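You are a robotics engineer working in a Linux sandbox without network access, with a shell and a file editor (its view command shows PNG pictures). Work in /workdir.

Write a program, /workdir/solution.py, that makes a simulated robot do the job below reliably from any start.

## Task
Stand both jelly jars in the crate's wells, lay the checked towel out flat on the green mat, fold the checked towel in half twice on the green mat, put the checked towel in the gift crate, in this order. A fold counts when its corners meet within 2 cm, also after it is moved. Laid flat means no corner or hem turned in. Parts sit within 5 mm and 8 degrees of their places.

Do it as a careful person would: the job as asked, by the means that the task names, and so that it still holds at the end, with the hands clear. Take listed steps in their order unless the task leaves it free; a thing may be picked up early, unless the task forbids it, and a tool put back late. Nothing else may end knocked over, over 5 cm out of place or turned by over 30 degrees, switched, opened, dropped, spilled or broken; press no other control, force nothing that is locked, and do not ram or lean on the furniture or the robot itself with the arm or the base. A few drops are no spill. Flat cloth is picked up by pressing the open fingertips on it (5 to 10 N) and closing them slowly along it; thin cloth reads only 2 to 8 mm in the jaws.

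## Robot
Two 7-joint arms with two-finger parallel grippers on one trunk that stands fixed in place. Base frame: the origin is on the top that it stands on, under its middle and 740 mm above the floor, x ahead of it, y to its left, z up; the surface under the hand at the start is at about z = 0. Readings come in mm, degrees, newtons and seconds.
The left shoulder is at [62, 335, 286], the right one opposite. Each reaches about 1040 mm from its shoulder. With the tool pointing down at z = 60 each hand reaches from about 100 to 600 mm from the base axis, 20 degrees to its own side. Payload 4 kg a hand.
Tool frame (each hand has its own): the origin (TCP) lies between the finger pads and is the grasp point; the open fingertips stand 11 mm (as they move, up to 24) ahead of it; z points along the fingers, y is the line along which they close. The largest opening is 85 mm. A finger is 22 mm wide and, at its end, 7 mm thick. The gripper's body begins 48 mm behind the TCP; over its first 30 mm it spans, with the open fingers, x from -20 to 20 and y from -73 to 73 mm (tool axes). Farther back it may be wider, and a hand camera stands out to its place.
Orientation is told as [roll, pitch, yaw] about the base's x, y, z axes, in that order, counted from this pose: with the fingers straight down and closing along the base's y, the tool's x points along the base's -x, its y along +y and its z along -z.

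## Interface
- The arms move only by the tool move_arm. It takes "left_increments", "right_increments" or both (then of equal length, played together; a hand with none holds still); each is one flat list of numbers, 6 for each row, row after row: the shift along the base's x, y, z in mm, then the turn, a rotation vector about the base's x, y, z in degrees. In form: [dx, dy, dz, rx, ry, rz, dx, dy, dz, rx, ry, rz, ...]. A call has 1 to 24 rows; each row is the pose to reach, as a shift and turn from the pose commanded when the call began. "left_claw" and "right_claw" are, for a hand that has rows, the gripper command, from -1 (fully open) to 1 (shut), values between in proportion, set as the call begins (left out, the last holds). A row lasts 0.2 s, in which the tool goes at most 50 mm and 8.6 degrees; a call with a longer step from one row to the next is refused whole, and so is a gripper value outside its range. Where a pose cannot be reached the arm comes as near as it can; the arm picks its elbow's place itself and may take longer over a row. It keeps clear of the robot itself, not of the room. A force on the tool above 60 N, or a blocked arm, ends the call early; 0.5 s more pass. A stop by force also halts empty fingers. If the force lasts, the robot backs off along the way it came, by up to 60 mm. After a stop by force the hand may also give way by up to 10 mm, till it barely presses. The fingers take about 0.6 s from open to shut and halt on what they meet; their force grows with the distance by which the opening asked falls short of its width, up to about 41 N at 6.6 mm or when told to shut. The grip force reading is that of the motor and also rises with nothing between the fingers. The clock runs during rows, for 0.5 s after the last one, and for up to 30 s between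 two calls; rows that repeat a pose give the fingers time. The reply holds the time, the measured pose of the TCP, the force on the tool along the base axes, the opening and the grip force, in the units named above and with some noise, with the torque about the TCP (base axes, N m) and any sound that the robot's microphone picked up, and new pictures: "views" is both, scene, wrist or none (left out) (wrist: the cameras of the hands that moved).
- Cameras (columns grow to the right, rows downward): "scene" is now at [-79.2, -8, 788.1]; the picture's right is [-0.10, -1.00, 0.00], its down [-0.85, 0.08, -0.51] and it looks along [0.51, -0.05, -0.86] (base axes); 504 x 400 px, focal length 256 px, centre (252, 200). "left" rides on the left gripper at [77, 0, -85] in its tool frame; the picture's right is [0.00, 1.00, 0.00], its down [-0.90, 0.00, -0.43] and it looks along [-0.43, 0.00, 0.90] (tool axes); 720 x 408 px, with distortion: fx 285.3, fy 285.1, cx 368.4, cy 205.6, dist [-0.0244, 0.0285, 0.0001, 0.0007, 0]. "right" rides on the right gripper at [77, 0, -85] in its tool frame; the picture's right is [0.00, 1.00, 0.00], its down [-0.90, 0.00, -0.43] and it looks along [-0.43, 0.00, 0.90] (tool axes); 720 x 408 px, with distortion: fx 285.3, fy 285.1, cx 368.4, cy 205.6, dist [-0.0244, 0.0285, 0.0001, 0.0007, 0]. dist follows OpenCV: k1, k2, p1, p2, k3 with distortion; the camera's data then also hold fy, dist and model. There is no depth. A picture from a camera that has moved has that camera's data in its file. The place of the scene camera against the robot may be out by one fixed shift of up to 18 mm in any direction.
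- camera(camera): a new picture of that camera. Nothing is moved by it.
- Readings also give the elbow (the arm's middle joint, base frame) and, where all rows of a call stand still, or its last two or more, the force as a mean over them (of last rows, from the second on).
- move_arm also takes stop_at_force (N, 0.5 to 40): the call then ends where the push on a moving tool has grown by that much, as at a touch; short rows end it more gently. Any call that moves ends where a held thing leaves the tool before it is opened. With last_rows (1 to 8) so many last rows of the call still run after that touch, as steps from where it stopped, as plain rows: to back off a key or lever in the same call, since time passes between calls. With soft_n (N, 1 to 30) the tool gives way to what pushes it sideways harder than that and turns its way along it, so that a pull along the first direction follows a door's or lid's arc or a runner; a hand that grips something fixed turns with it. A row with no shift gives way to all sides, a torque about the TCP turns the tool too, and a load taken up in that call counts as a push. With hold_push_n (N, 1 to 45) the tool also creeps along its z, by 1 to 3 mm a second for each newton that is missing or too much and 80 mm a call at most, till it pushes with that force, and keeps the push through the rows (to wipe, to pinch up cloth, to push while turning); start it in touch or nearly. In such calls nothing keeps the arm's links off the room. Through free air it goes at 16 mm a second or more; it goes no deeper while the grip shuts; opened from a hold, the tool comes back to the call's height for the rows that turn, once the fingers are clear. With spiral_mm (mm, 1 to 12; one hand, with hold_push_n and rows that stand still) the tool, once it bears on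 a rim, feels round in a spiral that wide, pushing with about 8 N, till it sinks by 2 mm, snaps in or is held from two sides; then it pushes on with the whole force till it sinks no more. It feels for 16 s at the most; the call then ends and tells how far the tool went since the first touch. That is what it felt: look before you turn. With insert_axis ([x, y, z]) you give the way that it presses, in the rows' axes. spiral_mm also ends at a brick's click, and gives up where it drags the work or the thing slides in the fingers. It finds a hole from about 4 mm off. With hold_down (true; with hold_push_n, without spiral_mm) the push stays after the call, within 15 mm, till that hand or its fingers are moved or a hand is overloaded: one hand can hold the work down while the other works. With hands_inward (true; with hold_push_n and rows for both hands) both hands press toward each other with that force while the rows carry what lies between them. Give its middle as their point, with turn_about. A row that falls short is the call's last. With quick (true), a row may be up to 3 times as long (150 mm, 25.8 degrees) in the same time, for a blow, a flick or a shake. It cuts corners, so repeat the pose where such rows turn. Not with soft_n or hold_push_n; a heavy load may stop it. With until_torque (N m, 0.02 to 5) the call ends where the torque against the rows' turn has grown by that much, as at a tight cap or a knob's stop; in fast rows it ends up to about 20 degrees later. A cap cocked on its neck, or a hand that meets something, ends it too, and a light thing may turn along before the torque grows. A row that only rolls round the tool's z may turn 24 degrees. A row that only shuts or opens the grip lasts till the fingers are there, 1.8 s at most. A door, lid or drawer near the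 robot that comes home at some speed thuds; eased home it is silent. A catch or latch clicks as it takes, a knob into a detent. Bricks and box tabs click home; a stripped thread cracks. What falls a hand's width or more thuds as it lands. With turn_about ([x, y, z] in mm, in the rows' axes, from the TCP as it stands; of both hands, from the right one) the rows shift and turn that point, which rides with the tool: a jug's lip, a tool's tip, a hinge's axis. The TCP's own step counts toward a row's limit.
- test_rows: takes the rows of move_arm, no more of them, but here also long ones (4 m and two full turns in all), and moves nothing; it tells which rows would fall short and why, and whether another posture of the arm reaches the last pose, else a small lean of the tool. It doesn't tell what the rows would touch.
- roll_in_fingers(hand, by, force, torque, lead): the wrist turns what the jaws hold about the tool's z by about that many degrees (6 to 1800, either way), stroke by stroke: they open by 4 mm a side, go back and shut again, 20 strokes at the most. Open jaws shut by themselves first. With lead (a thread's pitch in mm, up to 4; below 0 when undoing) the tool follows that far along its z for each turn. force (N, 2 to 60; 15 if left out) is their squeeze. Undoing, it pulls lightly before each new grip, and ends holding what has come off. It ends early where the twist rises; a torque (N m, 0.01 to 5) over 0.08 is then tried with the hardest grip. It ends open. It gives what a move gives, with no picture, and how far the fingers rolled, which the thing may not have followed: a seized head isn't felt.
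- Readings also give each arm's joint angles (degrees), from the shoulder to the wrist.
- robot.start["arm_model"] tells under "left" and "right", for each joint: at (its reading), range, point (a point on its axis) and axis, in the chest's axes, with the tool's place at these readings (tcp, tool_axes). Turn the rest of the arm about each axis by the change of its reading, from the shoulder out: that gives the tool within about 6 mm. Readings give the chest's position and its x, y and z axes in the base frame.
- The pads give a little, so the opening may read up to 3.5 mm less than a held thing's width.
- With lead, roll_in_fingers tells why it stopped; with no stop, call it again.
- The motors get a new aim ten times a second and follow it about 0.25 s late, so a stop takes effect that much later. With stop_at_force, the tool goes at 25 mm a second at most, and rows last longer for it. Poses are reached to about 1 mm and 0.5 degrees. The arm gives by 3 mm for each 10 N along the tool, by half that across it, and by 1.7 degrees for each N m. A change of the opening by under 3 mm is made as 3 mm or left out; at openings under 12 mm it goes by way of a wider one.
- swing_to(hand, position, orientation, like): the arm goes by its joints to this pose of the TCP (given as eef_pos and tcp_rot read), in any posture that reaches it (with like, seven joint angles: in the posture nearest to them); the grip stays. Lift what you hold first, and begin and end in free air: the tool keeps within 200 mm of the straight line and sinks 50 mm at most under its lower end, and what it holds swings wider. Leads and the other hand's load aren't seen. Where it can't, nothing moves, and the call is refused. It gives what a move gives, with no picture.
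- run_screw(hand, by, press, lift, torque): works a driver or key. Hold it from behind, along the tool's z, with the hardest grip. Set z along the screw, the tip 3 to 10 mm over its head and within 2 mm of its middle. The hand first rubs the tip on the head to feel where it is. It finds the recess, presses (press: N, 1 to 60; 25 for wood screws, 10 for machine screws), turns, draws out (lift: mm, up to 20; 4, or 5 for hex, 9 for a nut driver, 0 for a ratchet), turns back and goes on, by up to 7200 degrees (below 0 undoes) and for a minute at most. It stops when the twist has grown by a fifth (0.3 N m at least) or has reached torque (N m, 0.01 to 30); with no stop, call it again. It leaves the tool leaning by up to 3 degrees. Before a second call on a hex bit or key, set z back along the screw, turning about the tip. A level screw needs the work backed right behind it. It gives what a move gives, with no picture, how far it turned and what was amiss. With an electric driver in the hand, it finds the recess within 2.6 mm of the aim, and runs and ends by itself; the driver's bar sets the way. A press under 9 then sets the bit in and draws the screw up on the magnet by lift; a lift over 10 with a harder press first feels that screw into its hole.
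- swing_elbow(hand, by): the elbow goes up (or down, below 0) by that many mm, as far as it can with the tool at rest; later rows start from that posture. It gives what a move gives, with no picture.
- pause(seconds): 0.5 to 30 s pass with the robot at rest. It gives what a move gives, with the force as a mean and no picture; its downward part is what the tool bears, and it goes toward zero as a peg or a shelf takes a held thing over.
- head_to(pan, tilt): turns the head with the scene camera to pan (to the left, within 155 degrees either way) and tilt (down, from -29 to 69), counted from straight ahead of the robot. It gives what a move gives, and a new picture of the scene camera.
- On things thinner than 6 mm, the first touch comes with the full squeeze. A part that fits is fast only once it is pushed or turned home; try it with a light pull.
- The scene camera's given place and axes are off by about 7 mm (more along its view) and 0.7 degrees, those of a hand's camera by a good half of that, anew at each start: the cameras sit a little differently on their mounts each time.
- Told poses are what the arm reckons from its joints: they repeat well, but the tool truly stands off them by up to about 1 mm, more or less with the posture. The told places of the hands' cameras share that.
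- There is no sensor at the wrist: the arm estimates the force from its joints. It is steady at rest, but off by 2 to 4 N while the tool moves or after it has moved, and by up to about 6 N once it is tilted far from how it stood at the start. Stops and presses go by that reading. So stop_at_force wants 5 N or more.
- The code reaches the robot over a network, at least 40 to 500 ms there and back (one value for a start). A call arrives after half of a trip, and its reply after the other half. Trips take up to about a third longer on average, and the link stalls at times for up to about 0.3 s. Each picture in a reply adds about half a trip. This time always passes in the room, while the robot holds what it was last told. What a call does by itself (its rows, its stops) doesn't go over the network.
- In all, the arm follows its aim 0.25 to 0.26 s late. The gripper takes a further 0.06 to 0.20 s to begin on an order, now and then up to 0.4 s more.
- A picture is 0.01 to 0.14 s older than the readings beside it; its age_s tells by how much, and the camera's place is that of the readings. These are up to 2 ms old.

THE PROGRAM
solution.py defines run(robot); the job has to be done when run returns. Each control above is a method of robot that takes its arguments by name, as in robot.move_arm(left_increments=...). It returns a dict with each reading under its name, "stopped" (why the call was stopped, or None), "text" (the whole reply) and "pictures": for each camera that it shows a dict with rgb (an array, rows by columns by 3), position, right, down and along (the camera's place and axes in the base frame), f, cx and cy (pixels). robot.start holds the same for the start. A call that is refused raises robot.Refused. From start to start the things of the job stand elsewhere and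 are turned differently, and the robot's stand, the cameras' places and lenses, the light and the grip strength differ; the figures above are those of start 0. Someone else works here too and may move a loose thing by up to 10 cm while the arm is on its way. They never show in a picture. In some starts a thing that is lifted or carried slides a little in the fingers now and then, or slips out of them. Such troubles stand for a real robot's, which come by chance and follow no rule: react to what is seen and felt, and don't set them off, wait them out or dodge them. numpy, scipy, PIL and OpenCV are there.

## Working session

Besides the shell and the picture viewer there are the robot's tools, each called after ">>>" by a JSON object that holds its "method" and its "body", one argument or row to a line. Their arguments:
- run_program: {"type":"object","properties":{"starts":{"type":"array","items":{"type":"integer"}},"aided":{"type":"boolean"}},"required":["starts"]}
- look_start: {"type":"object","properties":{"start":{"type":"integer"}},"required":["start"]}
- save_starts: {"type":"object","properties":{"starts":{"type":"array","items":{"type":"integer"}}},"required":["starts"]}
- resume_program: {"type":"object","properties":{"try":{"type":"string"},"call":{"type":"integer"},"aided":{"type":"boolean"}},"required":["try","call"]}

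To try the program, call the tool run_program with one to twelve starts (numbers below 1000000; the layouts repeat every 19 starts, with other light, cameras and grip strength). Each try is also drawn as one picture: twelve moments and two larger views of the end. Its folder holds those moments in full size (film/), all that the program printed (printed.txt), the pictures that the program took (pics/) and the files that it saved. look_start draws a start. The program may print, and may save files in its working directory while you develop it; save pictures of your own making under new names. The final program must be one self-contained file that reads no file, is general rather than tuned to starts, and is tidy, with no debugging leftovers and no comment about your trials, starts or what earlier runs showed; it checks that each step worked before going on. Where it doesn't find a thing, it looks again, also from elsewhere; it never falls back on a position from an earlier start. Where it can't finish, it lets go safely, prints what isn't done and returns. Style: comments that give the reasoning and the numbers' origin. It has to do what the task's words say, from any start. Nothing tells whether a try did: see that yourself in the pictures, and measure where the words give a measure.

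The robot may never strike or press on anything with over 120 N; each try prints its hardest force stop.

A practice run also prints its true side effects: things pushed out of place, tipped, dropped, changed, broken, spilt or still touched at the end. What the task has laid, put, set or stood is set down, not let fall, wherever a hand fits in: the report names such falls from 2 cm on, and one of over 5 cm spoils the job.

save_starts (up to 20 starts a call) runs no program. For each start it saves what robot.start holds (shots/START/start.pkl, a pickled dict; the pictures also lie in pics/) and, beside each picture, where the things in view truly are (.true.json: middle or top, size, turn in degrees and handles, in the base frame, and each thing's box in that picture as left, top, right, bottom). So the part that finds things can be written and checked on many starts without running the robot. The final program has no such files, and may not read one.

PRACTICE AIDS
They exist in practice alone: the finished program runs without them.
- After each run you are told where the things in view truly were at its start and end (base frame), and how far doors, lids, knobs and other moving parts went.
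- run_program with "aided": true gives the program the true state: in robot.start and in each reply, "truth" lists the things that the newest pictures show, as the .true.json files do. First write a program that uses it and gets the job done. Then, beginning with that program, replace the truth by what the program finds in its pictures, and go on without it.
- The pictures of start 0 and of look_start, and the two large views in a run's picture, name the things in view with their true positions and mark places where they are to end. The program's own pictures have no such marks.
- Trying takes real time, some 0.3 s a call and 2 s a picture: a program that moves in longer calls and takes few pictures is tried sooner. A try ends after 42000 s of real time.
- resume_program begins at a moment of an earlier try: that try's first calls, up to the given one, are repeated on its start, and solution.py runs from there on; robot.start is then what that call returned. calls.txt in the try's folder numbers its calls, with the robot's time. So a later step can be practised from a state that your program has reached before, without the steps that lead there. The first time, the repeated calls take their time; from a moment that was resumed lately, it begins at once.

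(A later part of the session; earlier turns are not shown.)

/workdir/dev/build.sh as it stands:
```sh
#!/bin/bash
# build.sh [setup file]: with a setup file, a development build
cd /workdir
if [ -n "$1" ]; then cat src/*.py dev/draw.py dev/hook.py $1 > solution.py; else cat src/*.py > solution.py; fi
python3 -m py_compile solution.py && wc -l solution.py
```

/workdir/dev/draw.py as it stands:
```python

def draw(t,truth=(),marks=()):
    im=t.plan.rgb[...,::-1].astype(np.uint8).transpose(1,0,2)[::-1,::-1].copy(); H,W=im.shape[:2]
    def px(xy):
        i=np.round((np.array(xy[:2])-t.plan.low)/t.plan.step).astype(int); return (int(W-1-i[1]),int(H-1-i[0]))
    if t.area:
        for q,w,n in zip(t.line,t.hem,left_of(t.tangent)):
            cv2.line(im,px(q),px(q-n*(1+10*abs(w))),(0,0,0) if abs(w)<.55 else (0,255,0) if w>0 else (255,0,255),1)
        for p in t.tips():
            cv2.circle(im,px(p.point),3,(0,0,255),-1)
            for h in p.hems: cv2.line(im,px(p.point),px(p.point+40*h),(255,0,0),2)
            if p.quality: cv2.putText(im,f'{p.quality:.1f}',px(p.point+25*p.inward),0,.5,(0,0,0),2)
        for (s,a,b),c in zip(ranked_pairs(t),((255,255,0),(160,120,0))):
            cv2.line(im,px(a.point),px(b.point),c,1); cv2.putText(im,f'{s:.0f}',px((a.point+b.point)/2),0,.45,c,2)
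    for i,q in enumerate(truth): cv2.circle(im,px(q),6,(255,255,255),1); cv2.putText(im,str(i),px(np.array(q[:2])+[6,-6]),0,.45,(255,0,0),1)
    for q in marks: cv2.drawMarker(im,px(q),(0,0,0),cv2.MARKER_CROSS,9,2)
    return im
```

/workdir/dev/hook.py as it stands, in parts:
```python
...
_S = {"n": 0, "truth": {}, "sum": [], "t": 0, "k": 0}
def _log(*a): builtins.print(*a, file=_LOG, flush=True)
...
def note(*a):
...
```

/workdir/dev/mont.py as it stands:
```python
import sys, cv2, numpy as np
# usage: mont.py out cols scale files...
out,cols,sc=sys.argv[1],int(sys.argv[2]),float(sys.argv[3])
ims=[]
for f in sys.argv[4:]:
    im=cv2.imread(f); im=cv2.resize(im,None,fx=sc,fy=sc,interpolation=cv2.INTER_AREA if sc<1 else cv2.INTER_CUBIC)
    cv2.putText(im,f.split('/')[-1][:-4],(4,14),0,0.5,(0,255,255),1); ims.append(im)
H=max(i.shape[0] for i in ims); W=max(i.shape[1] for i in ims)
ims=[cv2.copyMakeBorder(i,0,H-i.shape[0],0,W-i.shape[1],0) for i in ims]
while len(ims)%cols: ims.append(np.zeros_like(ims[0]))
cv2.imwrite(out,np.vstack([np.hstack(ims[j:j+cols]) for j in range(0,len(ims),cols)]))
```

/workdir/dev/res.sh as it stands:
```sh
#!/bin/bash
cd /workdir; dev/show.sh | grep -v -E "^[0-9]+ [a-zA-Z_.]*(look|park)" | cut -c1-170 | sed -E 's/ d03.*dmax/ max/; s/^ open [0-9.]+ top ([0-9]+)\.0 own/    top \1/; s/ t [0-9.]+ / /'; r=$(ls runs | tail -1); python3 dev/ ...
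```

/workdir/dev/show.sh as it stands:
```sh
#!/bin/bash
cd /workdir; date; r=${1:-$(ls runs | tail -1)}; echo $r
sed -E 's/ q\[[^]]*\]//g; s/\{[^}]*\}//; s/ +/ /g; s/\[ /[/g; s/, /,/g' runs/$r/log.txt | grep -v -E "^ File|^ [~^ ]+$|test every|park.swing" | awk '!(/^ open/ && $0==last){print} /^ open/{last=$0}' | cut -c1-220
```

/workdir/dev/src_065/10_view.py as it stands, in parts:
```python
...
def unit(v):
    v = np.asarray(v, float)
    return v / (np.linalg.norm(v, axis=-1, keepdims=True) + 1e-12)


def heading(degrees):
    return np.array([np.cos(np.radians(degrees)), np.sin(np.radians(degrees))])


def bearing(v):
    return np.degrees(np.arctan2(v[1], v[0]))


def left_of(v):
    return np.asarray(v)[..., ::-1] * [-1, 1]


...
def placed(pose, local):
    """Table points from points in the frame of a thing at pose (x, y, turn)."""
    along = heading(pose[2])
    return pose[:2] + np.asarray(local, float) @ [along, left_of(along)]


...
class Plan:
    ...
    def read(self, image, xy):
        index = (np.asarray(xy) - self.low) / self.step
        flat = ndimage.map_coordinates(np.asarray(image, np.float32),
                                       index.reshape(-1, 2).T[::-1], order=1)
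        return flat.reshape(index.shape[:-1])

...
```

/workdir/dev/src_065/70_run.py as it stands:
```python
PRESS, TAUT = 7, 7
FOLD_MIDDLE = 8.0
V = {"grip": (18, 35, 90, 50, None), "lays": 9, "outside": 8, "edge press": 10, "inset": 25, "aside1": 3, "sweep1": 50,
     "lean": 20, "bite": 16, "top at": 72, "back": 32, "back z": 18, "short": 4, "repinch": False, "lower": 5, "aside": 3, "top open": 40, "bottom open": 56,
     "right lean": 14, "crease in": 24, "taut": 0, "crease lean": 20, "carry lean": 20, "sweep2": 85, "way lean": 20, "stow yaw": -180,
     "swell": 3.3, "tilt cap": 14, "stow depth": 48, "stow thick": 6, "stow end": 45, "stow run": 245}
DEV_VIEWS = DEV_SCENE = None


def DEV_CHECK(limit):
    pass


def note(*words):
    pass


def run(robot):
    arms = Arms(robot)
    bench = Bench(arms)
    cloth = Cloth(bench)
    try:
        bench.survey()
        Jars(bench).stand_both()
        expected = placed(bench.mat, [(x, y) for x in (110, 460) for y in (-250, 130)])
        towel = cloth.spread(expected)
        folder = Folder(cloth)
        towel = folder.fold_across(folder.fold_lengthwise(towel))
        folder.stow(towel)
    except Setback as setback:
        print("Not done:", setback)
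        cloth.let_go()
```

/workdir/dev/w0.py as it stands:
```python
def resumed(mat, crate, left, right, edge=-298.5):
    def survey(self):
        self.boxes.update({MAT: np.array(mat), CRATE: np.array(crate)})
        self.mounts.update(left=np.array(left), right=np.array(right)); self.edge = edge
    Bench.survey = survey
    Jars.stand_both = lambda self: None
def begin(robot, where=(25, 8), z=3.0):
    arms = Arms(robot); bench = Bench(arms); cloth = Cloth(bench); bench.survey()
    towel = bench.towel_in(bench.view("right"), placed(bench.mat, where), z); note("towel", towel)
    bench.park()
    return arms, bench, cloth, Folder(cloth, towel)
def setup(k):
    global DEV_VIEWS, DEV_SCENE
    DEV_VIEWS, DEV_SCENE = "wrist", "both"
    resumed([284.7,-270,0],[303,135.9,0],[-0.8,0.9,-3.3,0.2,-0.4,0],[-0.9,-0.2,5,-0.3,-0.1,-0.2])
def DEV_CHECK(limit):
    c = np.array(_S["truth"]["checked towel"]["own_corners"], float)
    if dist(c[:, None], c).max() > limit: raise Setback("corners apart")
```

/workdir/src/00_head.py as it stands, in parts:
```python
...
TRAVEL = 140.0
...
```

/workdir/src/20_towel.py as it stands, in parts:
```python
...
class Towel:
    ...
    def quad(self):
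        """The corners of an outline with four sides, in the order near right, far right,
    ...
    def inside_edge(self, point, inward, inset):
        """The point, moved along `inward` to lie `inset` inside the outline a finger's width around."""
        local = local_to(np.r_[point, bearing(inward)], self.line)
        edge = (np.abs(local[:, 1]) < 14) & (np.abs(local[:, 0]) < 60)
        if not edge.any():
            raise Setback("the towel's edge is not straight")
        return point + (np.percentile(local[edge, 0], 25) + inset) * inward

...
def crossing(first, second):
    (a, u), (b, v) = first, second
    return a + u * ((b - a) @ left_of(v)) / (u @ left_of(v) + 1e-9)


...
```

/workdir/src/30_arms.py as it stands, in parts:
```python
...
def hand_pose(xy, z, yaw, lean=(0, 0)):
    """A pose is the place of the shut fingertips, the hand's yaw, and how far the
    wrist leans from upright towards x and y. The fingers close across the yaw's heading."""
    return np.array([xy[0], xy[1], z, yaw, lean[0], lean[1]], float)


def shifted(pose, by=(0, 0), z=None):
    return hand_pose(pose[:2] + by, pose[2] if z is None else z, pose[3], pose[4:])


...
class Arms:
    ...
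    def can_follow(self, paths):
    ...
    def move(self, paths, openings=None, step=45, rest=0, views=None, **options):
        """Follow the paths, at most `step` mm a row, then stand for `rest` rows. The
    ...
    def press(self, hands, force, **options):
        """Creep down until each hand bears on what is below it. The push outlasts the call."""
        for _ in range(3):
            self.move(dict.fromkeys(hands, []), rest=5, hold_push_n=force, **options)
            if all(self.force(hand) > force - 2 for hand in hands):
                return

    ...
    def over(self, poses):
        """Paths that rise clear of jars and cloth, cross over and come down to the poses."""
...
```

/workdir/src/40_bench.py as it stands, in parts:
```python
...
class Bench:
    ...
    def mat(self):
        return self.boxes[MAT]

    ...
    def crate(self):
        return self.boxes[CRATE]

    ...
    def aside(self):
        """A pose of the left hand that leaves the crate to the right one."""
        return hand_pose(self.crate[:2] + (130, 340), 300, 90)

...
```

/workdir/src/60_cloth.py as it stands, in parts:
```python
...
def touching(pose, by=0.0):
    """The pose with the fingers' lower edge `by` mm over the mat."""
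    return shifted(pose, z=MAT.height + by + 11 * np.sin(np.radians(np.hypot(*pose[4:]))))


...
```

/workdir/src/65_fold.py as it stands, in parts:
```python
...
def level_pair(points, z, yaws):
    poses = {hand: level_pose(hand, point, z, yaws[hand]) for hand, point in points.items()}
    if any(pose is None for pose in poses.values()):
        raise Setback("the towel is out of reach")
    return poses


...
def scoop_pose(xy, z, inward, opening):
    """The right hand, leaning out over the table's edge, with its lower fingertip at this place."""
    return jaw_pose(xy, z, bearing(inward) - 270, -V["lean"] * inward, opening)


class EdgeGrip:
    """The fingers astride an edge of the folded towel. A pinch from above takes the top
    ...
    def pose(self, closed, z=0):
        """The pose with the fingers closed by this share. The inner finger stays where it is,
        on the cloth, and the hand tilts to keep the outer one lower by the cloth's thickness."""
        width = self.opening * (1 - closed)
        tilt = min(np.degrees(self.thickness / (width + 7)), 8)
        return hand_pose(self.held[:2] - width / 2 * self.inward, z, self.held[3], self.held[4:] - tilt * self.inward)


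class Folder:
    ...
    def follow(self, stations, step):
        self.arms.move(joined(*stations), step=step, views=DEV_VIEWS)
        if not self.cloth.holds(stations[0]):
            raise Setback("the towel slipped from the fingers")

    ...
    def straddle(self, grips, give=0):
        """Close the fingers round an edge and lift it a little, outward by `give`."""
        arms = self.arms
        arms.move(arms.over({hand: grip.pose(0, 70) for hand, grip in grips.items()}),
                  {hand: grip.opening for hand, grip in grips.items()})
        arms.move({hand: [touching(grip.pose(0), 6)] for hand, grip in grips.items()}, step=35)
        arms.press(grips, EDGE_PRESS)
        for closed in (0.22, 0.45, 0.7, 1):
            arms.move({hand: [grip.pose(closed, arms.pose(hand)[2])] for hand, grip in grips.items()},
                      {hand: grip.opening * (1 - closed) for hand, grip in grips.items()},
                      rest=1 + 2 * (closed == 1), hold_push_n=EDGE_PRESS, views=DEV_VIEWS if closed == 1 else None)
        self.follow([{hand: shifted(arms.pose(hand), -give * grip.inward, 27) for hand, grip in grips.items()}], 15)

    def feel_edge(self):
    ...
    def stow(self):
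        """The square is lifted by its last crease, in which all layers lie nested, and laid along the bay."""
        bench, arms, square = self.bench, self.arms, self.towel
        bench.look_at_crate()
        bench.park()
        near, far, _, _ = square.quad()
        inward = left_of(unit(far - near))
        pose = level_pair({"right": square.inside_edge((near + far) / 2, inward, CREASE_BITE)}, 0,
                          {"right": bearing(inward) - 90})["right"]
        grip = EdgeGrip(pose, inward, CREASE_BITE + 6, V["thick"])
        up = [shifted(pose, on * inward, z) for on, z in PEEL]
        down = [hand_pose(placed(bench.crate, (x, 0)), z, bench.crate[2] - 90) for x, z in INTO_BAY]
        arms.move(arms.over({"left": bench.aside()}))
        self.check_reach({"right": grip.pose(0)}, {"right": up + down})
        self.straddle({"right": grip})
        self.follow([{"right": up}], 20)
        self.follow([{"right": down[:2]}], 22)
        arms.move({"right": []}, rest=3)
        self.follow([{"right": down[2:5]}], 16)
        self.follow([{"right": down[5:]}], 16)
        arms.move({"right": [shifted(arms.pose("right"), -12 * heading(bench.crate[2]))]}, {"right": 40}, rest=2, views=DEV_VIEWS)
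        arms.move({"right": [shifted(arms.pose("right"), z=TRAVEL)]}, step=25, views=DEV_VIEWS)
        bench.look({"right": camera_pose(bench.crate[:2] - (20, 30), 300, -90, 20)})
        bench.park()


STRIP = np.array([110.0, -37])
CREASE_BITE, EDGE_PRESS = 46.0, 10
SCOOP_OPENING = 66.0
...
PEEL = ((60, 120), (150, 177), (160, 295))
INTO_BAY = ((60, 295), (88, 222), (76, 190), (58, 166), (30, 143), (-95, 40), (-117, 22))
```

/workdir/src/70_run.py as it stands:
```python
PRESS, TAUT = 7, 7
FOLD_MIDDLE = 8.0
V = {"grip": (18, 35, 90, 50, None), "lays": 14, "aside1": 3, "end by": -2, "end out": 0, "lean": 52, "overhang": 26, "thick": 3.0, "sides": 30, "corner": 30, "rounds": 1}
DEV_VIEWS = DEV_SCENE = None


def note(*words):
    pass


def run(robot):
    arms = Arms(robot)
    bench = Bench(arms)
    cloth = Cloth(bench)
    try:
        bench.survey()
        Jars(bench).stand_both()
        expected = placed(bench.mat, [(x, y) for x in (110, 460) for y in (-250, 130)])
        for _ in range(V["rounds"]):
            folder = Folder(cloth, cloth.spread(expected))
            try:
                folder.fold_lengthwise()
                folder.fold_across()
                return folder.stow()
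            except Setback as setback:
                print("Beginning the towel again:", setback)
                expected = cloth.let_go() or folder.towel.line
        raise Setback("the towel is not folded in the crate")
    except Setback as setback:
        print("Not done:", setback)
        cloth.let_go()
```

View /workdir/view/m.png

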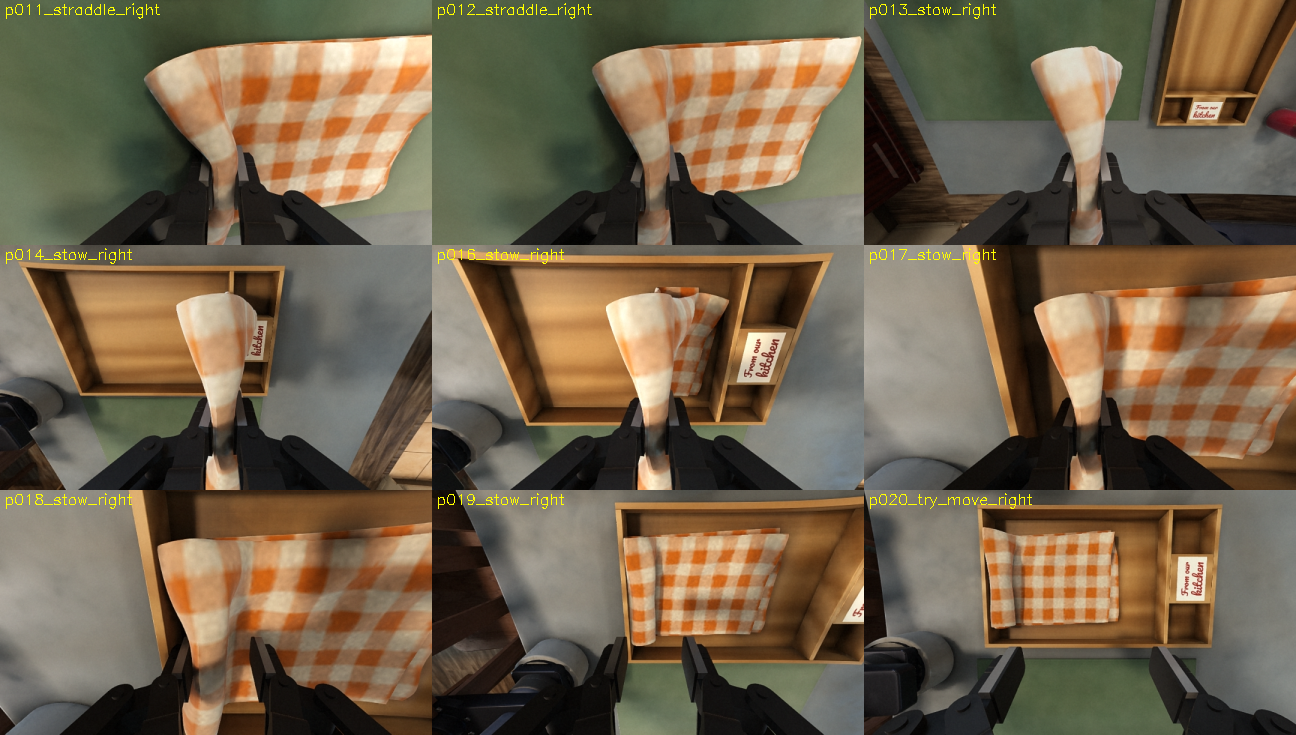

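View /workdir/runs/076_start7/film.png

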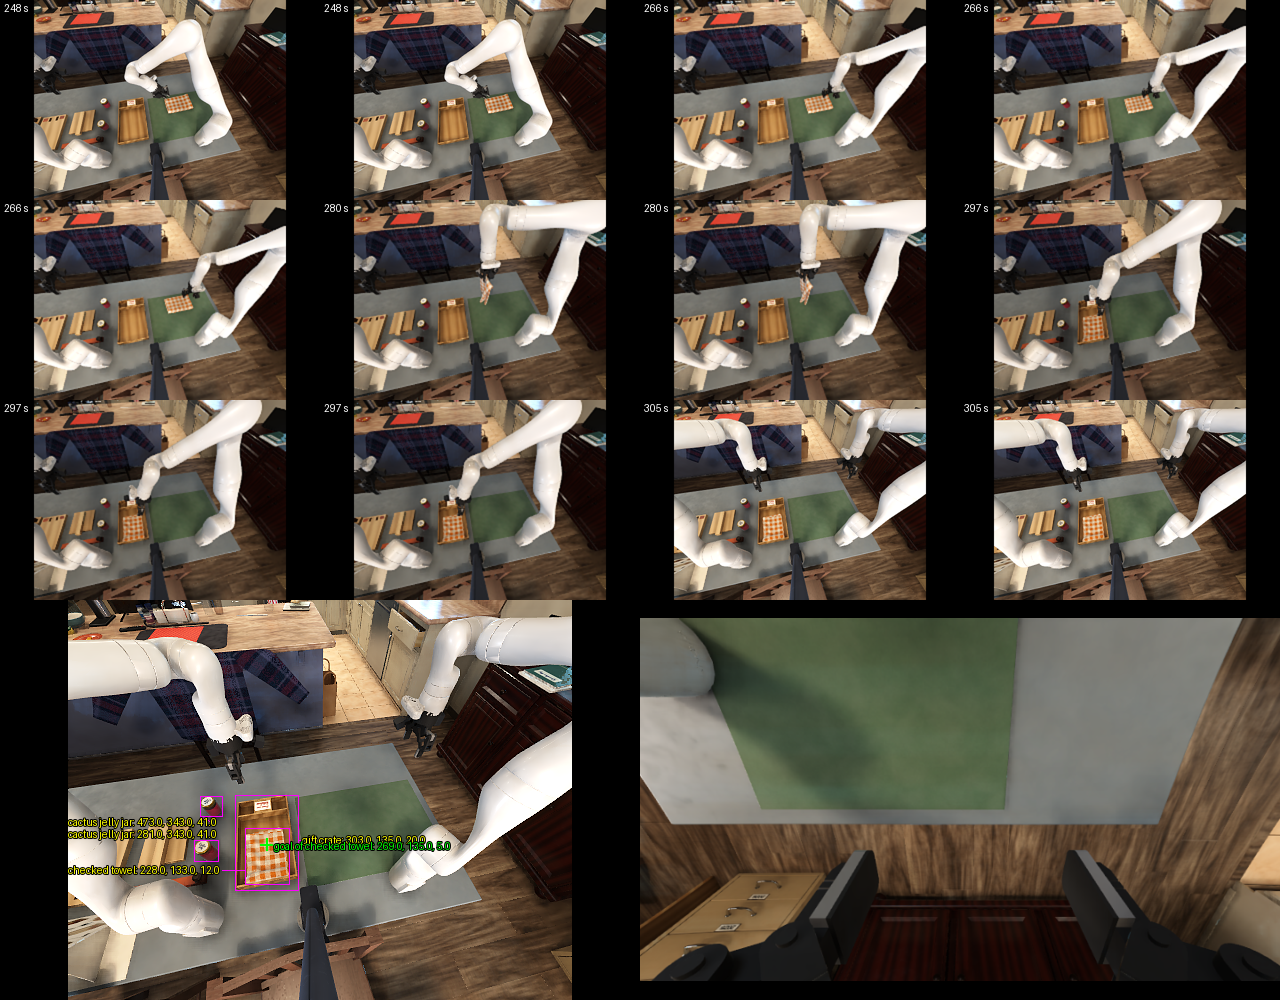

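```bash
cd /workdir && python3 - <<'EOF'
import re
s=open('src/65_fold.py').read()
s=s.replace('''        pose = level_pair({"right": square.inside_edge((near + far) / 2, inward, CREASE_BITE)}, 0,''','''        pose = level_pair({"right": square.inside_edge((near + far) / 2 + V["off"] * unit(far - near), inward, CREASE_BITE)}, 0,''')
s=s.replace('''hand_pose(placed(bench.crate, (x, 0)), z, bench.crate[2] - 90) for''','''hand_pose(placed(bench.crate, (x, -V["off"])), z, bench.crate[2] - 90) for''')
s=s.replace("CREASE_BITE, EDGE_PRESS = 46.0, 10","CREASE_BITE, EDGE_PRESS = 70.0, 10")
s=s.replace("INTO_BAY = ((60, 295), (88, 222), (76, 190), (58, 166), (30, 143), (-95, 40), (-117, 22))","INTO_BAY = ((60, 275), (88, 202), (84, 172), (45, 152), (10, 125), (-75, 42), (-97, 22))")
open('src/65_fold.py','w').write(s)
s=open('src/70_run.py').read()
s=s.replace('"thick": 3.0','"thick": 4.0, "off": 0')
open('src/70_run.py','w').write(s)
EOF
cat > dev/w3.py <<'EOF'
def variant(n):
    import os
    for k in range(n):
        try:
            os.mkdir(f"/workdir/dev/lock/{k}"); return k
        except FileExistsError: pass
        except Exception as e: _log("lock", repr(e)); return -1
def _run(robot):
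    global CREASE_BITE, INTO_BAY, EDGE_PRESS
    k = variant(2); _S["sum"].append(f"variant {k} at {time.time():.0f}"); _log("variant", k)
    arms, bench, cloth, folder = begin(robot, (95, 0), 10.0)
    folder.first_stripes = np.array([29, 13.5])
    bench.look_at_crate = lambda: None
    if k <= 0: V["off"] = 28
    else: EDGE_PRESS = 5
    folder.stow()
EOF
rm -rf dev/lock; mkdir -p dev/lock; dev/build.sh "dev/w0.py dev/w3.py"
```

```text
1816 solution.py
```

>>> {"method": "resume_program", "body": {
  "try": "073_start7",
  "call": 101,
  "aided": true
}}

```text
start 7: the program ran to its end; ended at 304 s after 22 calls; force stops 0; side effects: none; picture: runs/077_start7/film.png
truly, at the start (base frame, mm): cactus jelly jar middle [473.0, 343.0, 41.0], turned 130.0 degrees; cactus jelly jar middle [281.0, 343.0, 41.0], turned -121.0 degrees; checked towel middle [612.0, -312.0, 19.0], its own corners [[735.0, -411.0, 16.0], [636.0, -414.0, 5.0], [522.0, -248.0, 1.0], [665.0, -242.0, 24.0]], 22% lying open; green mat top [285.0, -270.0, 2.0], turned 90.0 degrees; gift crate top [269.0, 135.0, 5.0], turned 90.0 degrees; gift crate middle [303.0, 135.0, 20.0], turned 90.0 degrees
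truly, at the end (base frame, mm): cactus jelly jar middle [473.0, 343.0, 41.0], turned 130.0 degrees; cactus jelly jar middle [281.0, 343.0, 41.0], turned -121.0 degrees; checked towel middle [253.0, 126.0, 10.0], its own corners [[344.0, 52.0, 6.0], [346.0, 48.0, 9.0], [344.0, 40.0, 7.0], [344.0, 57.0, 14.0]], 26% lying open; green mat top [285.0, -270.0, 2.0], turned 90.0 degrees; gift crate top [269.0, 135.0, 5.0], turned 90.0 degrees; gift crate middle [303.0, 135.0, 20.0], turned 90.0 degrees
variant 0 at 1798579247 | 0.25 | sim 304s wall 410s
```

```bash
cd /workdir && ls dev/lock && dev/res.sh right 9
```

```text
0
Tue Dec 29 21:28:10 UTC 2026
077_start7
variant 0
TOWEL 0 area 0.25 open 0.26 top 22.0 own [[441,-157,3],[445,-159,4],[443,-148,4],[439,-153,10]] max 11
2 stow l:[432.9 476.6 299.8 89.9 -0.1 0.1] F[0.3,-0.8,-0.1] w85.2 
4 stow.straddle r:[405.4 -335.3 70.1 0. -0. -2.9] F[0.3,0.2,2.1] w76.3 
5 stow.straddle r:[405.6 -336. 8.2 -0.1 0.1 -2.9] F[-0.5,1.4,3.0] w76.3 
6 straddle.press r:[406.2 -335.6 -1.5 -0.1 -0. -2.9] F[-0.6,1.2,1.5] w76.3 [-0.12,-0.14]
7 straddle.press r:[406.4 -335.4 -5. -0.1 -0.1 -2.7] F[-1.9,0.8,9.2] w77.3 [-0.09,-0.28]
8 stow.straddle r:[407.2 -330.6 -1. -0.1 -0.1 -2.9] F[-1.3,-4.4,16.7] w61.7 [-0.49,-0.18]
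9 stow.straddle r:[406.2 -319.1 3.1 -0.2 -0.1 -4.3] F[-0.8,-5.3,16.0] w41.3 [-0.34,-0.04]
10 stow.straddle r:[405.9 -309.3 5.1 0.2 0. -8.1] F[1.7,-6.1,10.0] w22.3 [-0.23,0.11]
11 stow.straddle r:[405.7 -295.3 5.1 0. -0.1 -8.5] F[-0.7,-3.3,9.5] w13.7 [-0.02,-0.21]
    top 40 [[439,-151,3],[443,-153,4],[442,-142,5],[440,-149,9]] max 11
12 stow.straddle r:[404.5 -293.9 23.8 0.1 0.3 -8.6] F[-0.1,0.2,0.0] w9.6 
    top 62 [[439,-150,4],[442,-151,6],[445,-147,8],[442,-154,11]] max 9
13 stow r:[405.9 -137.7 295.6 0.1 -0.1 -0.1] F[-1.2,2.7,-2.2] w9.6 
    top 334 [[450,-149,134],[455,-142,138],[459,-122,143],[457,-122,157]] max 36
14 stow r:[391. 108. 200.8 -89.8 -0. -0. ] F[-1.1,0.9,3.0] w9.1 
    top 240 [[397,71,37],[402,67,42],[406,58,47],[406,61,60]] max 27
15 stow r:[391.1 108.1 201.5 -89.8 -0. -0. ] F[-0.6,1.0,3.0] w9.1 
16 stow r:[313.8 107.9 125.4 -90.3 -0.1 -0.1] F[1.2,1.2,-0.4] w9.1 
    top 164 [[362,58,6],[371,52,6],[376,45,6],[382,66,8]] max 22
17 stow r:[205.7 108. 22.2 -89.8 -0.1 -0. ] F[1.1,0.5,2.9] w9.6 
    top 61 [[344,52,6],[346,48,9],[344,40,8],[344,57,14]] max 18
18 stow r:[193.6 107.7 22.2 -89.8 -0. -0. ] F[1.9,-0.3,0.0] w40.3 
    top 56 [[344,52,6],[346,48,9],[344,40,7],[344,57,14]] max 18
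19 stow r:[193.8 107.7 140.2 -89.8 0. -0.1] F[-0.1,1.3,0.6] w40.3 
    top 35 [[344,52,6],[346,48,9],[344,40,7],[344,57,14]] max 18
```

View /workdir/view/m.png

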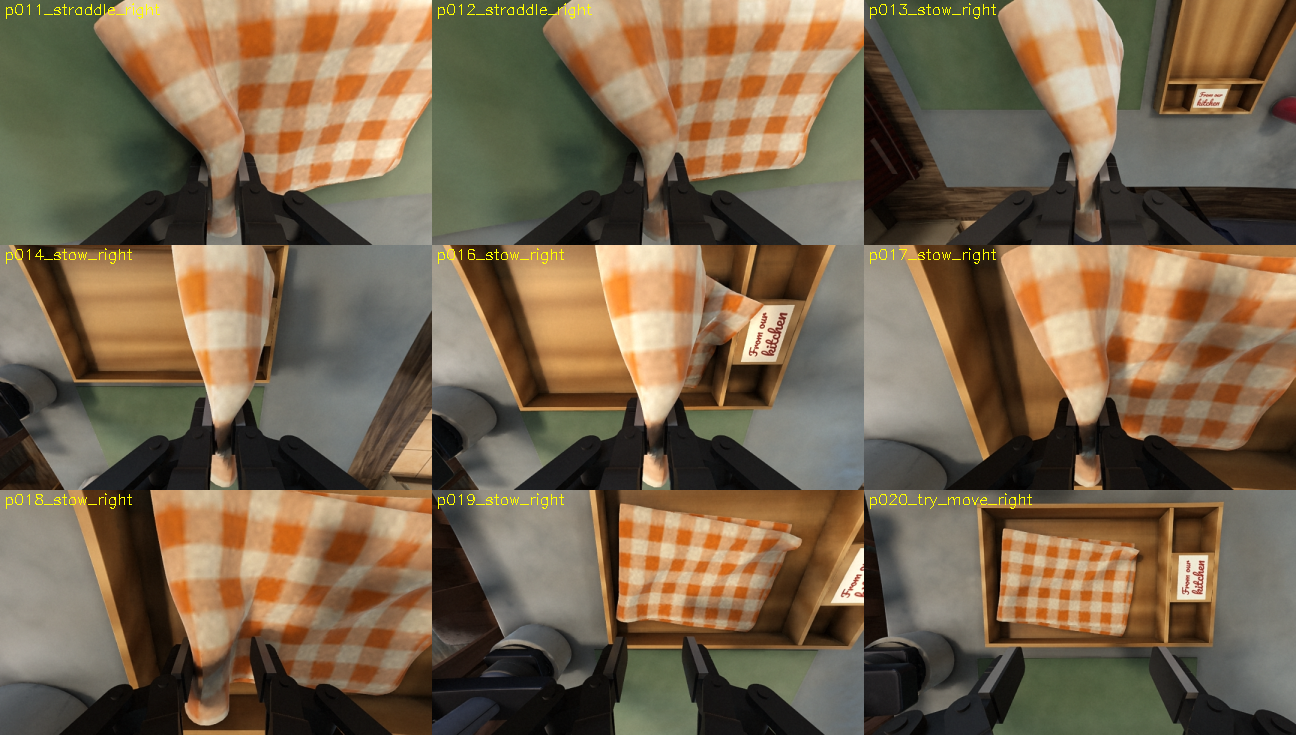

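```bash
cd /workdir && python3 - <<'EOF'
s=open('src/65_fold.py').read()
s=s.replace('''        for closed in (0.22, 0.45, 0.7, 1):
''','''        for closed in (0.22, 0.45, 0.7, 1):
            if closed == 1 and V["loose"]:
                arms.move({hand: [grip.pose(0.74, arms.pose(hand)[2] + V["loose"])] for hand, grip in grips.items()}, {hand: grip.opening * 0.26 for hand, grip in grips.items()}, step=6, views=DEV_VIEWS)
                arms.move({hand: [shifted(grip.pose(0.8), z=arms.pose(hand)[2])] for hand, grip in grips.items()}, dict.fromkeys(grips, 0), rest=3, views=DEV_VIEWS)
                break
''')
open('src/65_fold.py','w').write(s)
s=open('src/70_run.py').read()
s=s.replace('"off": 0','"off": 0, "loose": 0')
open('src/70_run.py','w').write(s)
EOF
cat > dev/var.py <<'EOF'
def variant(n):
    import os
    for k in range(n):
        try:
            os.mkdir(f"/workdir/dev/lock/{k}"); _S["sum"].append(f"variant {k} at {time.strftime('%T')}"); _log("variant", k); return k
        except FileExistsError: pass
EOF
cat > dev/w3.py <<'EOF'
def _run(robot):
    global CREASE_BITE, INTO_BAY, EDGE_PRESS
    k = variant(3)
    arms, bench, cloth, folder = begin(robot, (95, 0), 10.0)
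    folder.first_stripes = np.array([29, 13.5])
    bench.look_at_crate = lambda: None
    if k == 0: V["off"] = 10
    if k == 1: V["loose"] = 7
    folder.stow()
EOF
rm -rf dev/lock; mkdir -p dev/lock; dev/build.sh "dev/var.py dev/w0.py dev/w3.py"
```

```text
1819 solution.py
```

>>> {"method": "resume_program", "body": {
  "try": "073_start7",
  "call": 101,
  "aided": true
}}

```text
start 7: the program ran to its end; ended at 305 s after 22 calls; force stops 0; side effects: none; picture: runs/078_start7/film.png
truly, at the start (base frame, mm): cactus jelly jar middle [473.0, 343.0, 41.0], turned 130.0 degrees; cactus jelly jar middle [281.0, 343.0, 41.0], turned -121.0 degrees; checked towel middle [612.0, -312.0, 19.0], its own corners [[735.0, -411.0, 16.0], [636.0, -414.0, 5.0], [522.0, -248.0, 1.0], [665.0, -242.0, 24.0]], 22% lying open; green mat top [285.0, -270.0, 2.0], turned 90.0 degrees; gift crate top [269.0, 135.0, 5.0], turned 90.0 degrees; gift crate middle [303.0, 135.0, 20.0], turned 90.0 degrees
truly, at the end (base frame, mm): cactus jelly jar middle [473.0, 343.0, 41.0], turned 130.0 degrees; cactus jelly jar middle [281.0, 343.0, 41.0], turned -121.0 degrees; checked towel middle [254.0, 132.0, 10.0], its own corners [[354.0, 71.0, 6.0], [359.0, 70.0, 9.0], [363.0, 68.0, 11.0], [340.0, 59.0, 11.0]], 27% lying open; green mat top [285.0, -270.0, 2.0], turned 90.0 degrees; gift crate top [269.0, 135.0, 5.0], turned 90.0 degrees; gift crate middle [303.0, 135.0, 20.0], turned 90.0 degrees
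variant 0 at 21:29:16 | 0.25 | sim 305s wall 510s
```

>>> {"method": "resume_program", "body": {
  "try": "073_start7",
  "call": 101,
  "aided": true
}}

```text
start 7: the program ran to its end; ended at 305 s after 23 calls; force stops 0; side effects: none; picture: runs/079_start7/film.png
truly, at the start (base frame, mm): cactus jelly jar middle [473.0, 343.0, 41.0], turned 130.0 degrees; cactus jelly jar middle [281.0, 343.0, 41.0], turned -121.0 degrees; checked towel middle [612.0, -312.0, 19.0], its own corners [[735.0, -411.0, 16.0], [636.0, -414.0, 5.0], [522.0, -248.0, 1.0], [665.0, -242.0, 24.0]], 22% lying open; green mat top [285.0, -270.0, 2.0], turned 90.0 degrees; gift crate top [269.0, 135.0, 5.0], turned 90.0 degrees; gift crate middle [303.0, 135.0, 20.0], turned 90.0 degrees
truly, at the end (base frame, mm): cactus jelly jar middle [473.0, 343.0, 41.0], turned 130.0 degrees; cactus jelly jar middle [281.0, 343.0, 41.0], turned -121.0 degrees; checked towel middle [252.0, 134.0, 10.0], its own corners [[348.0, 73.0, 6.0], [351.0, 74.0, 8.0], [366.0, 66.0, 8.0], [350.0, 65.0, 12.0]], 27% lying open; green mat top [285.0, -270.0, 2.0], turned 90.0 degrees; gift crate top [269.0, 135.0, 5.0], turned 90.0 degrees; gift crate middle [303.0, 135.0, 20.0], turned 90.0 degrees
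variant 1 at 21:39:22 | 0.25 | sim 305s wall 432s
```

```bash
cd /workdir && cat dev/show.sh; for r in 078 079; do grep -E "variant|open|stow" runs/${r}_start7/log.txt | cut -c1-150 | sed -E 's/ d03.*dmax/ max/; s/ q\[.*//' ; done; python3 dev/mont.py view/m.png 3 0.6 $(ls runs/079_start7/p*_right.png | tail -9)
```

```text
#!/bin/bash
cd /workdir; date; r=${1:-$(ls runs | tail -1)}; echo $r
sed -E 's/ q\[[^]]*\]//g; s/\{[^}]*\}//; s/ +/ /g; s/\[ /[/g; s/, /,/g' runs/$r/log.txt | grep -v -E "^ File|^ [~^ ]+$|test every|park.swing" | awk '!(/^ open/ && $0==last){print} /^ open/{last=$0}' | cut -c1-220
variant 0
TOWEL 0 area 0.25 open 0.26 top 22.0 own [[441, -157, 3], [445, -159, 4], [443, -148, 4], [439, -153, 10]] max 11
2 stow t 261.2   l:[432.8 476.3 299.6  89.9  -0.1   0.1] F[0.3, -0.4, -0.5] w85.2 
4 stow.straddle t 265.6 {'right_claw': -0.79}  r:[ 387.7 -335.1   69.8    0.1    0.1   -2.7] F[-0.8, 1.5, 1.8] w76.3 
5 stow.straddle t 266.6   r:[ 388.  -335.7    8.3    0.1    0.1   -2.7] F[-0.1, 1.0, 2.3] w76.3 
8 stow.straddle t 271.8 {'hold_push_n': 10, 'right_claw': -0.39}  r:[ 389.5 -332.2   -0.9    0.1   -0.2   -2.7] F[-0.4, -8.7, 16.4] w61.7 [-0.52, 0.14
9 stow.straddle t 273.1 {'hold_push_n': 10, 'right_claw': 0.02}  r:[ 388.1 -315.     3.4    0.1   -0.1   -4.8] F[-0.5, -1.2, 17.4] w42.7 [-0.48, -0.06
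10 stow.straddle t 274.6 {'hold_push_n': 10, 'right_claw': 0.46}  r:[ 387.9 -313.3    5.2   -0.1   -0.1   -7.6] F[1.8, -8.6, 12.9] w24.0 [0.0, 0.13] q
11 stow.straddle t 276.0 {'hold_push_n': 10, 'right_claw': 1.0}  r:[ 387.2 -293.8    4.9   -0.2   -0.    -8.7] F[-0.2, -3.0, 10.6] w11.3 [0.02, -0.01]
       open 0.22 top 42.0 own [[440, -148, 3], [444, -150, 4], [443, -137, 4], [442, -146, 8]] max 13
12 stow.straddle t 277.0   r:[ 386.2 -291.9   24.2   -0.1    0.1   -8.8] F[1.0, 1.3, -0.2] w7.2 
       open 0.21 top 69.0 own [[440, -147, 3], [444, -148, 4], [442, -136, 4], [443, -149, 9]] max 14
13 stow t 281.2   r:[ 388.  -137.8  295.6   -0.1    0.3   -0.2] F[-0.8, -0.2, 0.0] w6.7 
       open 0.06 top 339.0 own [[440, -137, 129], [443, -131, 133], [445, -122, 134], [457, -122, 162]] max 40
14 stow t 285.3   r:[391.3 125.3 201.8 -89.7   0.2   0.2] F[-0.1, 0.0, 2.1] w6.7 
       open 0.06 top 244.0 own [[398, 75, 35], [399, 72, 38], [401, 68, 39], [404, 54, 68]] max 40
15 stow t 286.7   r:[391.7 125.4 201.8 -89.6   0.1   0.2] F[-0.3, 0.7, 1.4] w6.7 
16 stow t 288.9   r:[312.4 126.3 124.6 -90.4  -0.3  -0.1] F[0.8, 0.6, 0.5] w6.7 
       open 0.12 top 167.0 own [[361, 71, 6], [372, 69, 7], [383, 62, 8], [359, 57, 8]] max 25
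17 stow t 291.5   r:[206.9 125.6  22.1 -89.8   0.   -0.1] F[0.5, -0.4, 1.2] w6.7 
       open 0.22 top 65.0 own [[356, 71, 6], [361, 70, 9], [368, 67, 11], [344, 58, 10]] max 26
18 stow t 292.7 {'right_claw': 0.06}  r:[194.6 126.   22.1 -89.8   0.   -0.1] F[1.5, 0.9, 1.5] w40.8 
       open 0.25 top 47.0 own [[354, 71, 6], [359, 70, 9], [363, 68, 11], [340, 59, 11]] max 25
19 stow t 294.5   r:[194.7 125.5 140.1 -89.8   0.   -0.1] F[-2.4, 1.2, 0.6] w40.8 
       open 0.27 top 35.0 own [[354, 71, 6], [359, 70, 9], [363, 68, 11], [340, 59, 11]] max 25
variant 1
TOWEL 0 area 0.25 open 0.26 top 22.0 own [[441, -157, 3], [445, -159, 4], [443, -148, 4], [439, -153, 10]] max 11
2 stow t 261.2   l:[432.3 476.2 299.8  89.9  -0.1   0.1] F[0.2, -0.4, 0.0] w85.2 
4 stow.straddle t 265.4 {'right_claw': -0.79}  r:[ 377.5 -335.    69.     0.    -0.    -2.9] F[-1.1, 2.5, 2.2] w76.3 
5 stow.straddle t 266.6   r:[ 378.1 -335.9    9.2    0.    -0.2   -2.9] F[0.2, 1.5, 1.2] w76.3 
8 stow.straddle t 271.7 {'hold_push_n': 10, 'right_claw': -0.39}  r:[ 379.1 -330.7   -1.1   -0.1   -0.2   -2.7] F[-2.8, -5.6, 20.2] w61.7 [-0.64, -0.1
9 stow.straddle t 272.7 {'hold_push_n': 10, 'right_claw': 0.02}  r:[ 378.6 -319.9    3.3    0.2   -0.1   -4.2] F[0.3, -7.3, 17.5] w40.1 [-0.35, -0.16]
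10 stow.straddle t 274.1 {'hold_push_n': 10, 'right_claw': 0.46}  r:[ 377.8 -308.2    5.4   -0.1   -0.    -8.3] F[1.8, -7.3, 10.7] w23.5 [-0.1, -0.06]
11 stow.straddle t 275.1 {'right_claw': 0.54}  r:[ 377.2 -303.7    9.    -0.1    0.4   -8.9] F[-0.2, 0.5, 0.6] w17.5 
       open 0.22 top 43.0 own [[441, -157, 3], [445, -159, 4], [443, -148, 4], [440, -154, 9]] max 11
12 stow.straddle t 276.6 {'right_claw': 1.0}  r:[ 378.2 -305.6    8.6    0.4   -0.2   -7.8] F[-0.4, 1.1, 0.4] w12.7 
       open 0.22 top 44.0 own [[441, -157, 3], [445, -159, 4], [443, -148, 4], [440, -156, 9]] max 11
13 stow.straddle t 277.6   r:[ 378.  -305.3   27.7    0.4   -0.2   -7.8] F[1.0, 0.6, -0.2] w13.2 
       open 0.21 top 63.0 own [[441, -157, 4], [445, -159, 4], [443, -151, 5], [441, -161, 10]] max 11
14 stow t 281.9   r:[ 378.5 -137.6  294.7   -0.1    0.3   -0.2] F[0.0, 0.8, -0.8] w12.7 
       open 0.06 top 331.0 own [[434, -134, 128], [436, -132, 131], [433, -119, 130], [436, -118, 148]] max 26
15 stow t 285.9   r:[390.8 136.6 201.5 -90.1   0.    0.1] F[-0.1, 0.6, 1.9] w12.7 
       open 0.06 top 238.0 own [[397, 82, 35], [399, 79, 37], [401, 76, 38], [416, 80, 54]] max 27
16 stow t 287.4   r:[390.5 136.5 201.6 -90.1   0.    0.1] F[0.3, 0.0, 2.1] w12.7 
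17 stow t 289.5   r:[313.  135.5 125.2 -90.1  -0.1   0.2] F[-0.1, -0.1, 0.6] w12.7 
       open 0.12 top 162.0 own [[358, 74, 6], [367, 74, 7], [380, 65, 6], [365, 64, 8]] max 24
18 stow t 292.2   r:[205.9 135.5  22.1 -90.1   0.2   0.1] F[0.8, 0.2, 2.0] w12.7 
       open 0.22 top 58.0 own [[348, 73, 6], [351, 74, 8], [365, 67, 9], [350, 65, 12]] max 18
19 stow t 293.5 {'right_claw': 0.06}  r:[194.  135.8  22.  -90.1   0.3   0.1] F[1.9, 0.6, 0.2] w40.1 
       open 0.25 top 54.0 own [[348, 73, 6], [351, 74, 8], [366, 66, 8], [350, 65, 12]] max 19
20 stow t 295.1   r:[194.  136.1 140.4 -90.1   0.3  -0. ] F[-0.3, 0.7, 0.1] w40.1 
       open 0.27 top 33.0 own [[348, 73, 6], [351, 74, 8], [366, 66, 8], [350, 65, 12]] max 19
```

```bash
cd /workdir && cat > dev/w8.py <<'EOF'
def scoop(arms, rim, along, lift=4):
    way = [scoop_pose(rim - out * along, z, along, SCOOP_OPENING) for out, z in ((50, 10), (44, -28), (2.5, -38), (2.5, lift))]
    arms.move(arms.over({"right": way[0]}), {"right": SCOOP_OPENING}, views="wrist")
    arms.move({"right": way[1:3]}, step=12, rest=1, views="wrist")
    arms.move({"right": way[3:]}, step=6, rest=1, views="wrist")
    for opening in np.linspace(SCOOP_OPENING, 0, 6)[1:]:
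        arms.move({"right": [scoop_pose(rim - 2.5 * along, lift, along, opening)]}, {"right": opening},
                  rest=1 + 2 * (opening == 0), views=DEV_VIEWS if opening == 0 else None)
def slide(arms, bench, folder, bite=30, over=32):
    square = folder.towel
    near, far, _, _ = square.quad()
    inward = left_of(unit(far - near)); apex = square.inside_edge((near + far) / 2, inward, 0)
    note("apex", apex)
    pose = level_pair({"right": apex + bite * inward}, 0, {"right": bearing(inward) - 270})["right"]
    grip = EdgeGrip(pose, inward, bite + 6, 4)
    arms.move(arms.over({"left": bench.aside(), "right": grip.pose(0, 70)}), {"right": grip.opening})
    arms.move({"right": [touching(grip.pose(0), 8)]}, step=35)
    arms.press(["right"], 6, views="wrist")
    for closed in (0.5, 1):
        arms.move({"right": [grip.pose(closed, arms.pose("right")[2])]}, {"right": grip.opening * (1 - closed)},
                  rest=1 + 2 * (closed == 1), hold_push_n=6, views="wrist")
    along = heading(bench.mat[2] + 90)
    rim = crossing((apex, along), (placed(bench.mat, (0, bench.edge)), heading(bench.mat[2])))
    start = shifted(arms.pose("right"), z=12)
    end = hand_pose(rim + (bite - over) * along, 12, bearing(along) - 270)
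    folder.follow([{"right": [start, end]}], 16)
    arms.move({"right": [shifted(end, -14 * along)]}, {"right": 36}, rest=2, views="wrist")
    return rim, along
def stow2(arms, bench, folder):
    rim, along = slide(arms, bench, folder)
    scoop(arms, rim, along)
    yaw = arms.pose("right")[3]
    up = [hand_pose(rim + on * along, z, yaw, lean * along) for on, z, lean in ((4, 40, -42), (50, 125, -20), (130, 195, 0), (160, 295, 0))]
    down = [hand_pose(placed(bench.crate, (x, 0)), z, bench.crate[2] - 270, lean * heading(bench.crate[2])) for x, z, lean in
            ((60, 295, 0), (88, 222, 0), (84, 192, 0), (45, 172, 0), (10, 145, 0), (-92, 42, -16), (-114, 20, -22))]
    note("reach", arms.can_follow({"right": up + down}))
    folder.follow([{"right": up}], 20)
    folder.follow([{"right": down[:2]}], 22)
    arms.move({"right": []}, rest=3)
    folder.follow([{"right": down[2:5]}], 16)
    folder.follow([{"right": down[5:]}], 16)
    arms.move({"right": [shifted(arms.pose("right"), -8 * heading(bench.crate[2]))]}, {"right": 30}, rest=2)
    arms.move({"right": [shifted(arms.pose("right"), z=TRAVEL)]}, step=25, views="wrist")
def _run(robot):
    arms, bench, cloth, folder = begin(robot, (95, 0), 10.0)
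    bench.edge = -299.3
    stow2(arms, bench, folder)
EOF
dev/build.sh "dev/w0.py dev/w8.py"
```

```text
1851 solution.py
```

>>> {"method": "resume_program", "body": {
  "try": "073_start7",
  "call": 101,
  "aided": true
}}

```text
start 7: the program ran to its end; ended at 308 s after 25 calls; force stops 0; side effects: gift towel is still touched; picture: runs/080_start7/film.png
truly, at the start (base frame, mm): cactus jelly jar middle [473.0, 343.0, 41.0], turned 130.0 degrees; cactus jelly jar middle [281.0, 343.0, 41.0], turned -121.0 degrees; checked towel middle [612.0, -312.0, 19.0], its own corners [[735.0, -411.0, 16.0], [636.0, -414.0, 5.0], [522.0, -248.0, 1.0], [665.0, -242.0, 24.0]], 22% lying open; green mat top [285.0, -270.0, 2.0], turned 90.0 degrees; gift crate top [269.0, 135.0, 5.0], turned 90.0 degrees; gift crate middle [303.0, 135.0, 20.0], turned 90.0 degrees
truly, at the end (base frame, mm): cactus jelly jar middle [473.0, 343.0, 41.0], turned 130.0 degrees; cactus jelly jar middle [281.0, 343.0, 41.0], turned -121.0 degrees; checked towel middle [272.0, 141.0, 10.0], its own corners [[361.0, 72.0, 6.0], [372.0, 73.0, 7.0], [386.0, 86.0, 6.0], [381.0, 89.0, 11.0]], 26% lying open; gift crate top [269.0, 135.0, 5.0], turned 90.0 degrees; gift crate middle [303.0, 135.0, 20.0], turned 90.0 degrees; press lid middle [348.0, 515.0, 21.0], turned 90.0 degrees; press lever middle [190.0, 480.0, 25.0], turned 180.0 degrees; press base middle [310.0, 730.0, 14.0], turned 90.0 degrees
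0.25 | ^^^^
  File "solution.py", line 1846, in stow2
    arms.move({"right": [shifted(arms.pose("right"), -8 * heading(bench.crate[2]))]}, {"right": 30}, rest=2)
    ~~~~~~~~~^^^^^^^^^^^^^^^^^^^^^^^^^^^^^^^^^^^^^^^^^^^^^^^^^^^^^^^^^^^^^^^^^^^^^^^^^^^^^^^^^^^^^^^^^^^^^^^
  File "solution.py", line 735, in move
    raise Setback(f"the {hand} hand fell short")
<run_path>.Setback: the right hand fell short
 | sim 308s wall 461s
```

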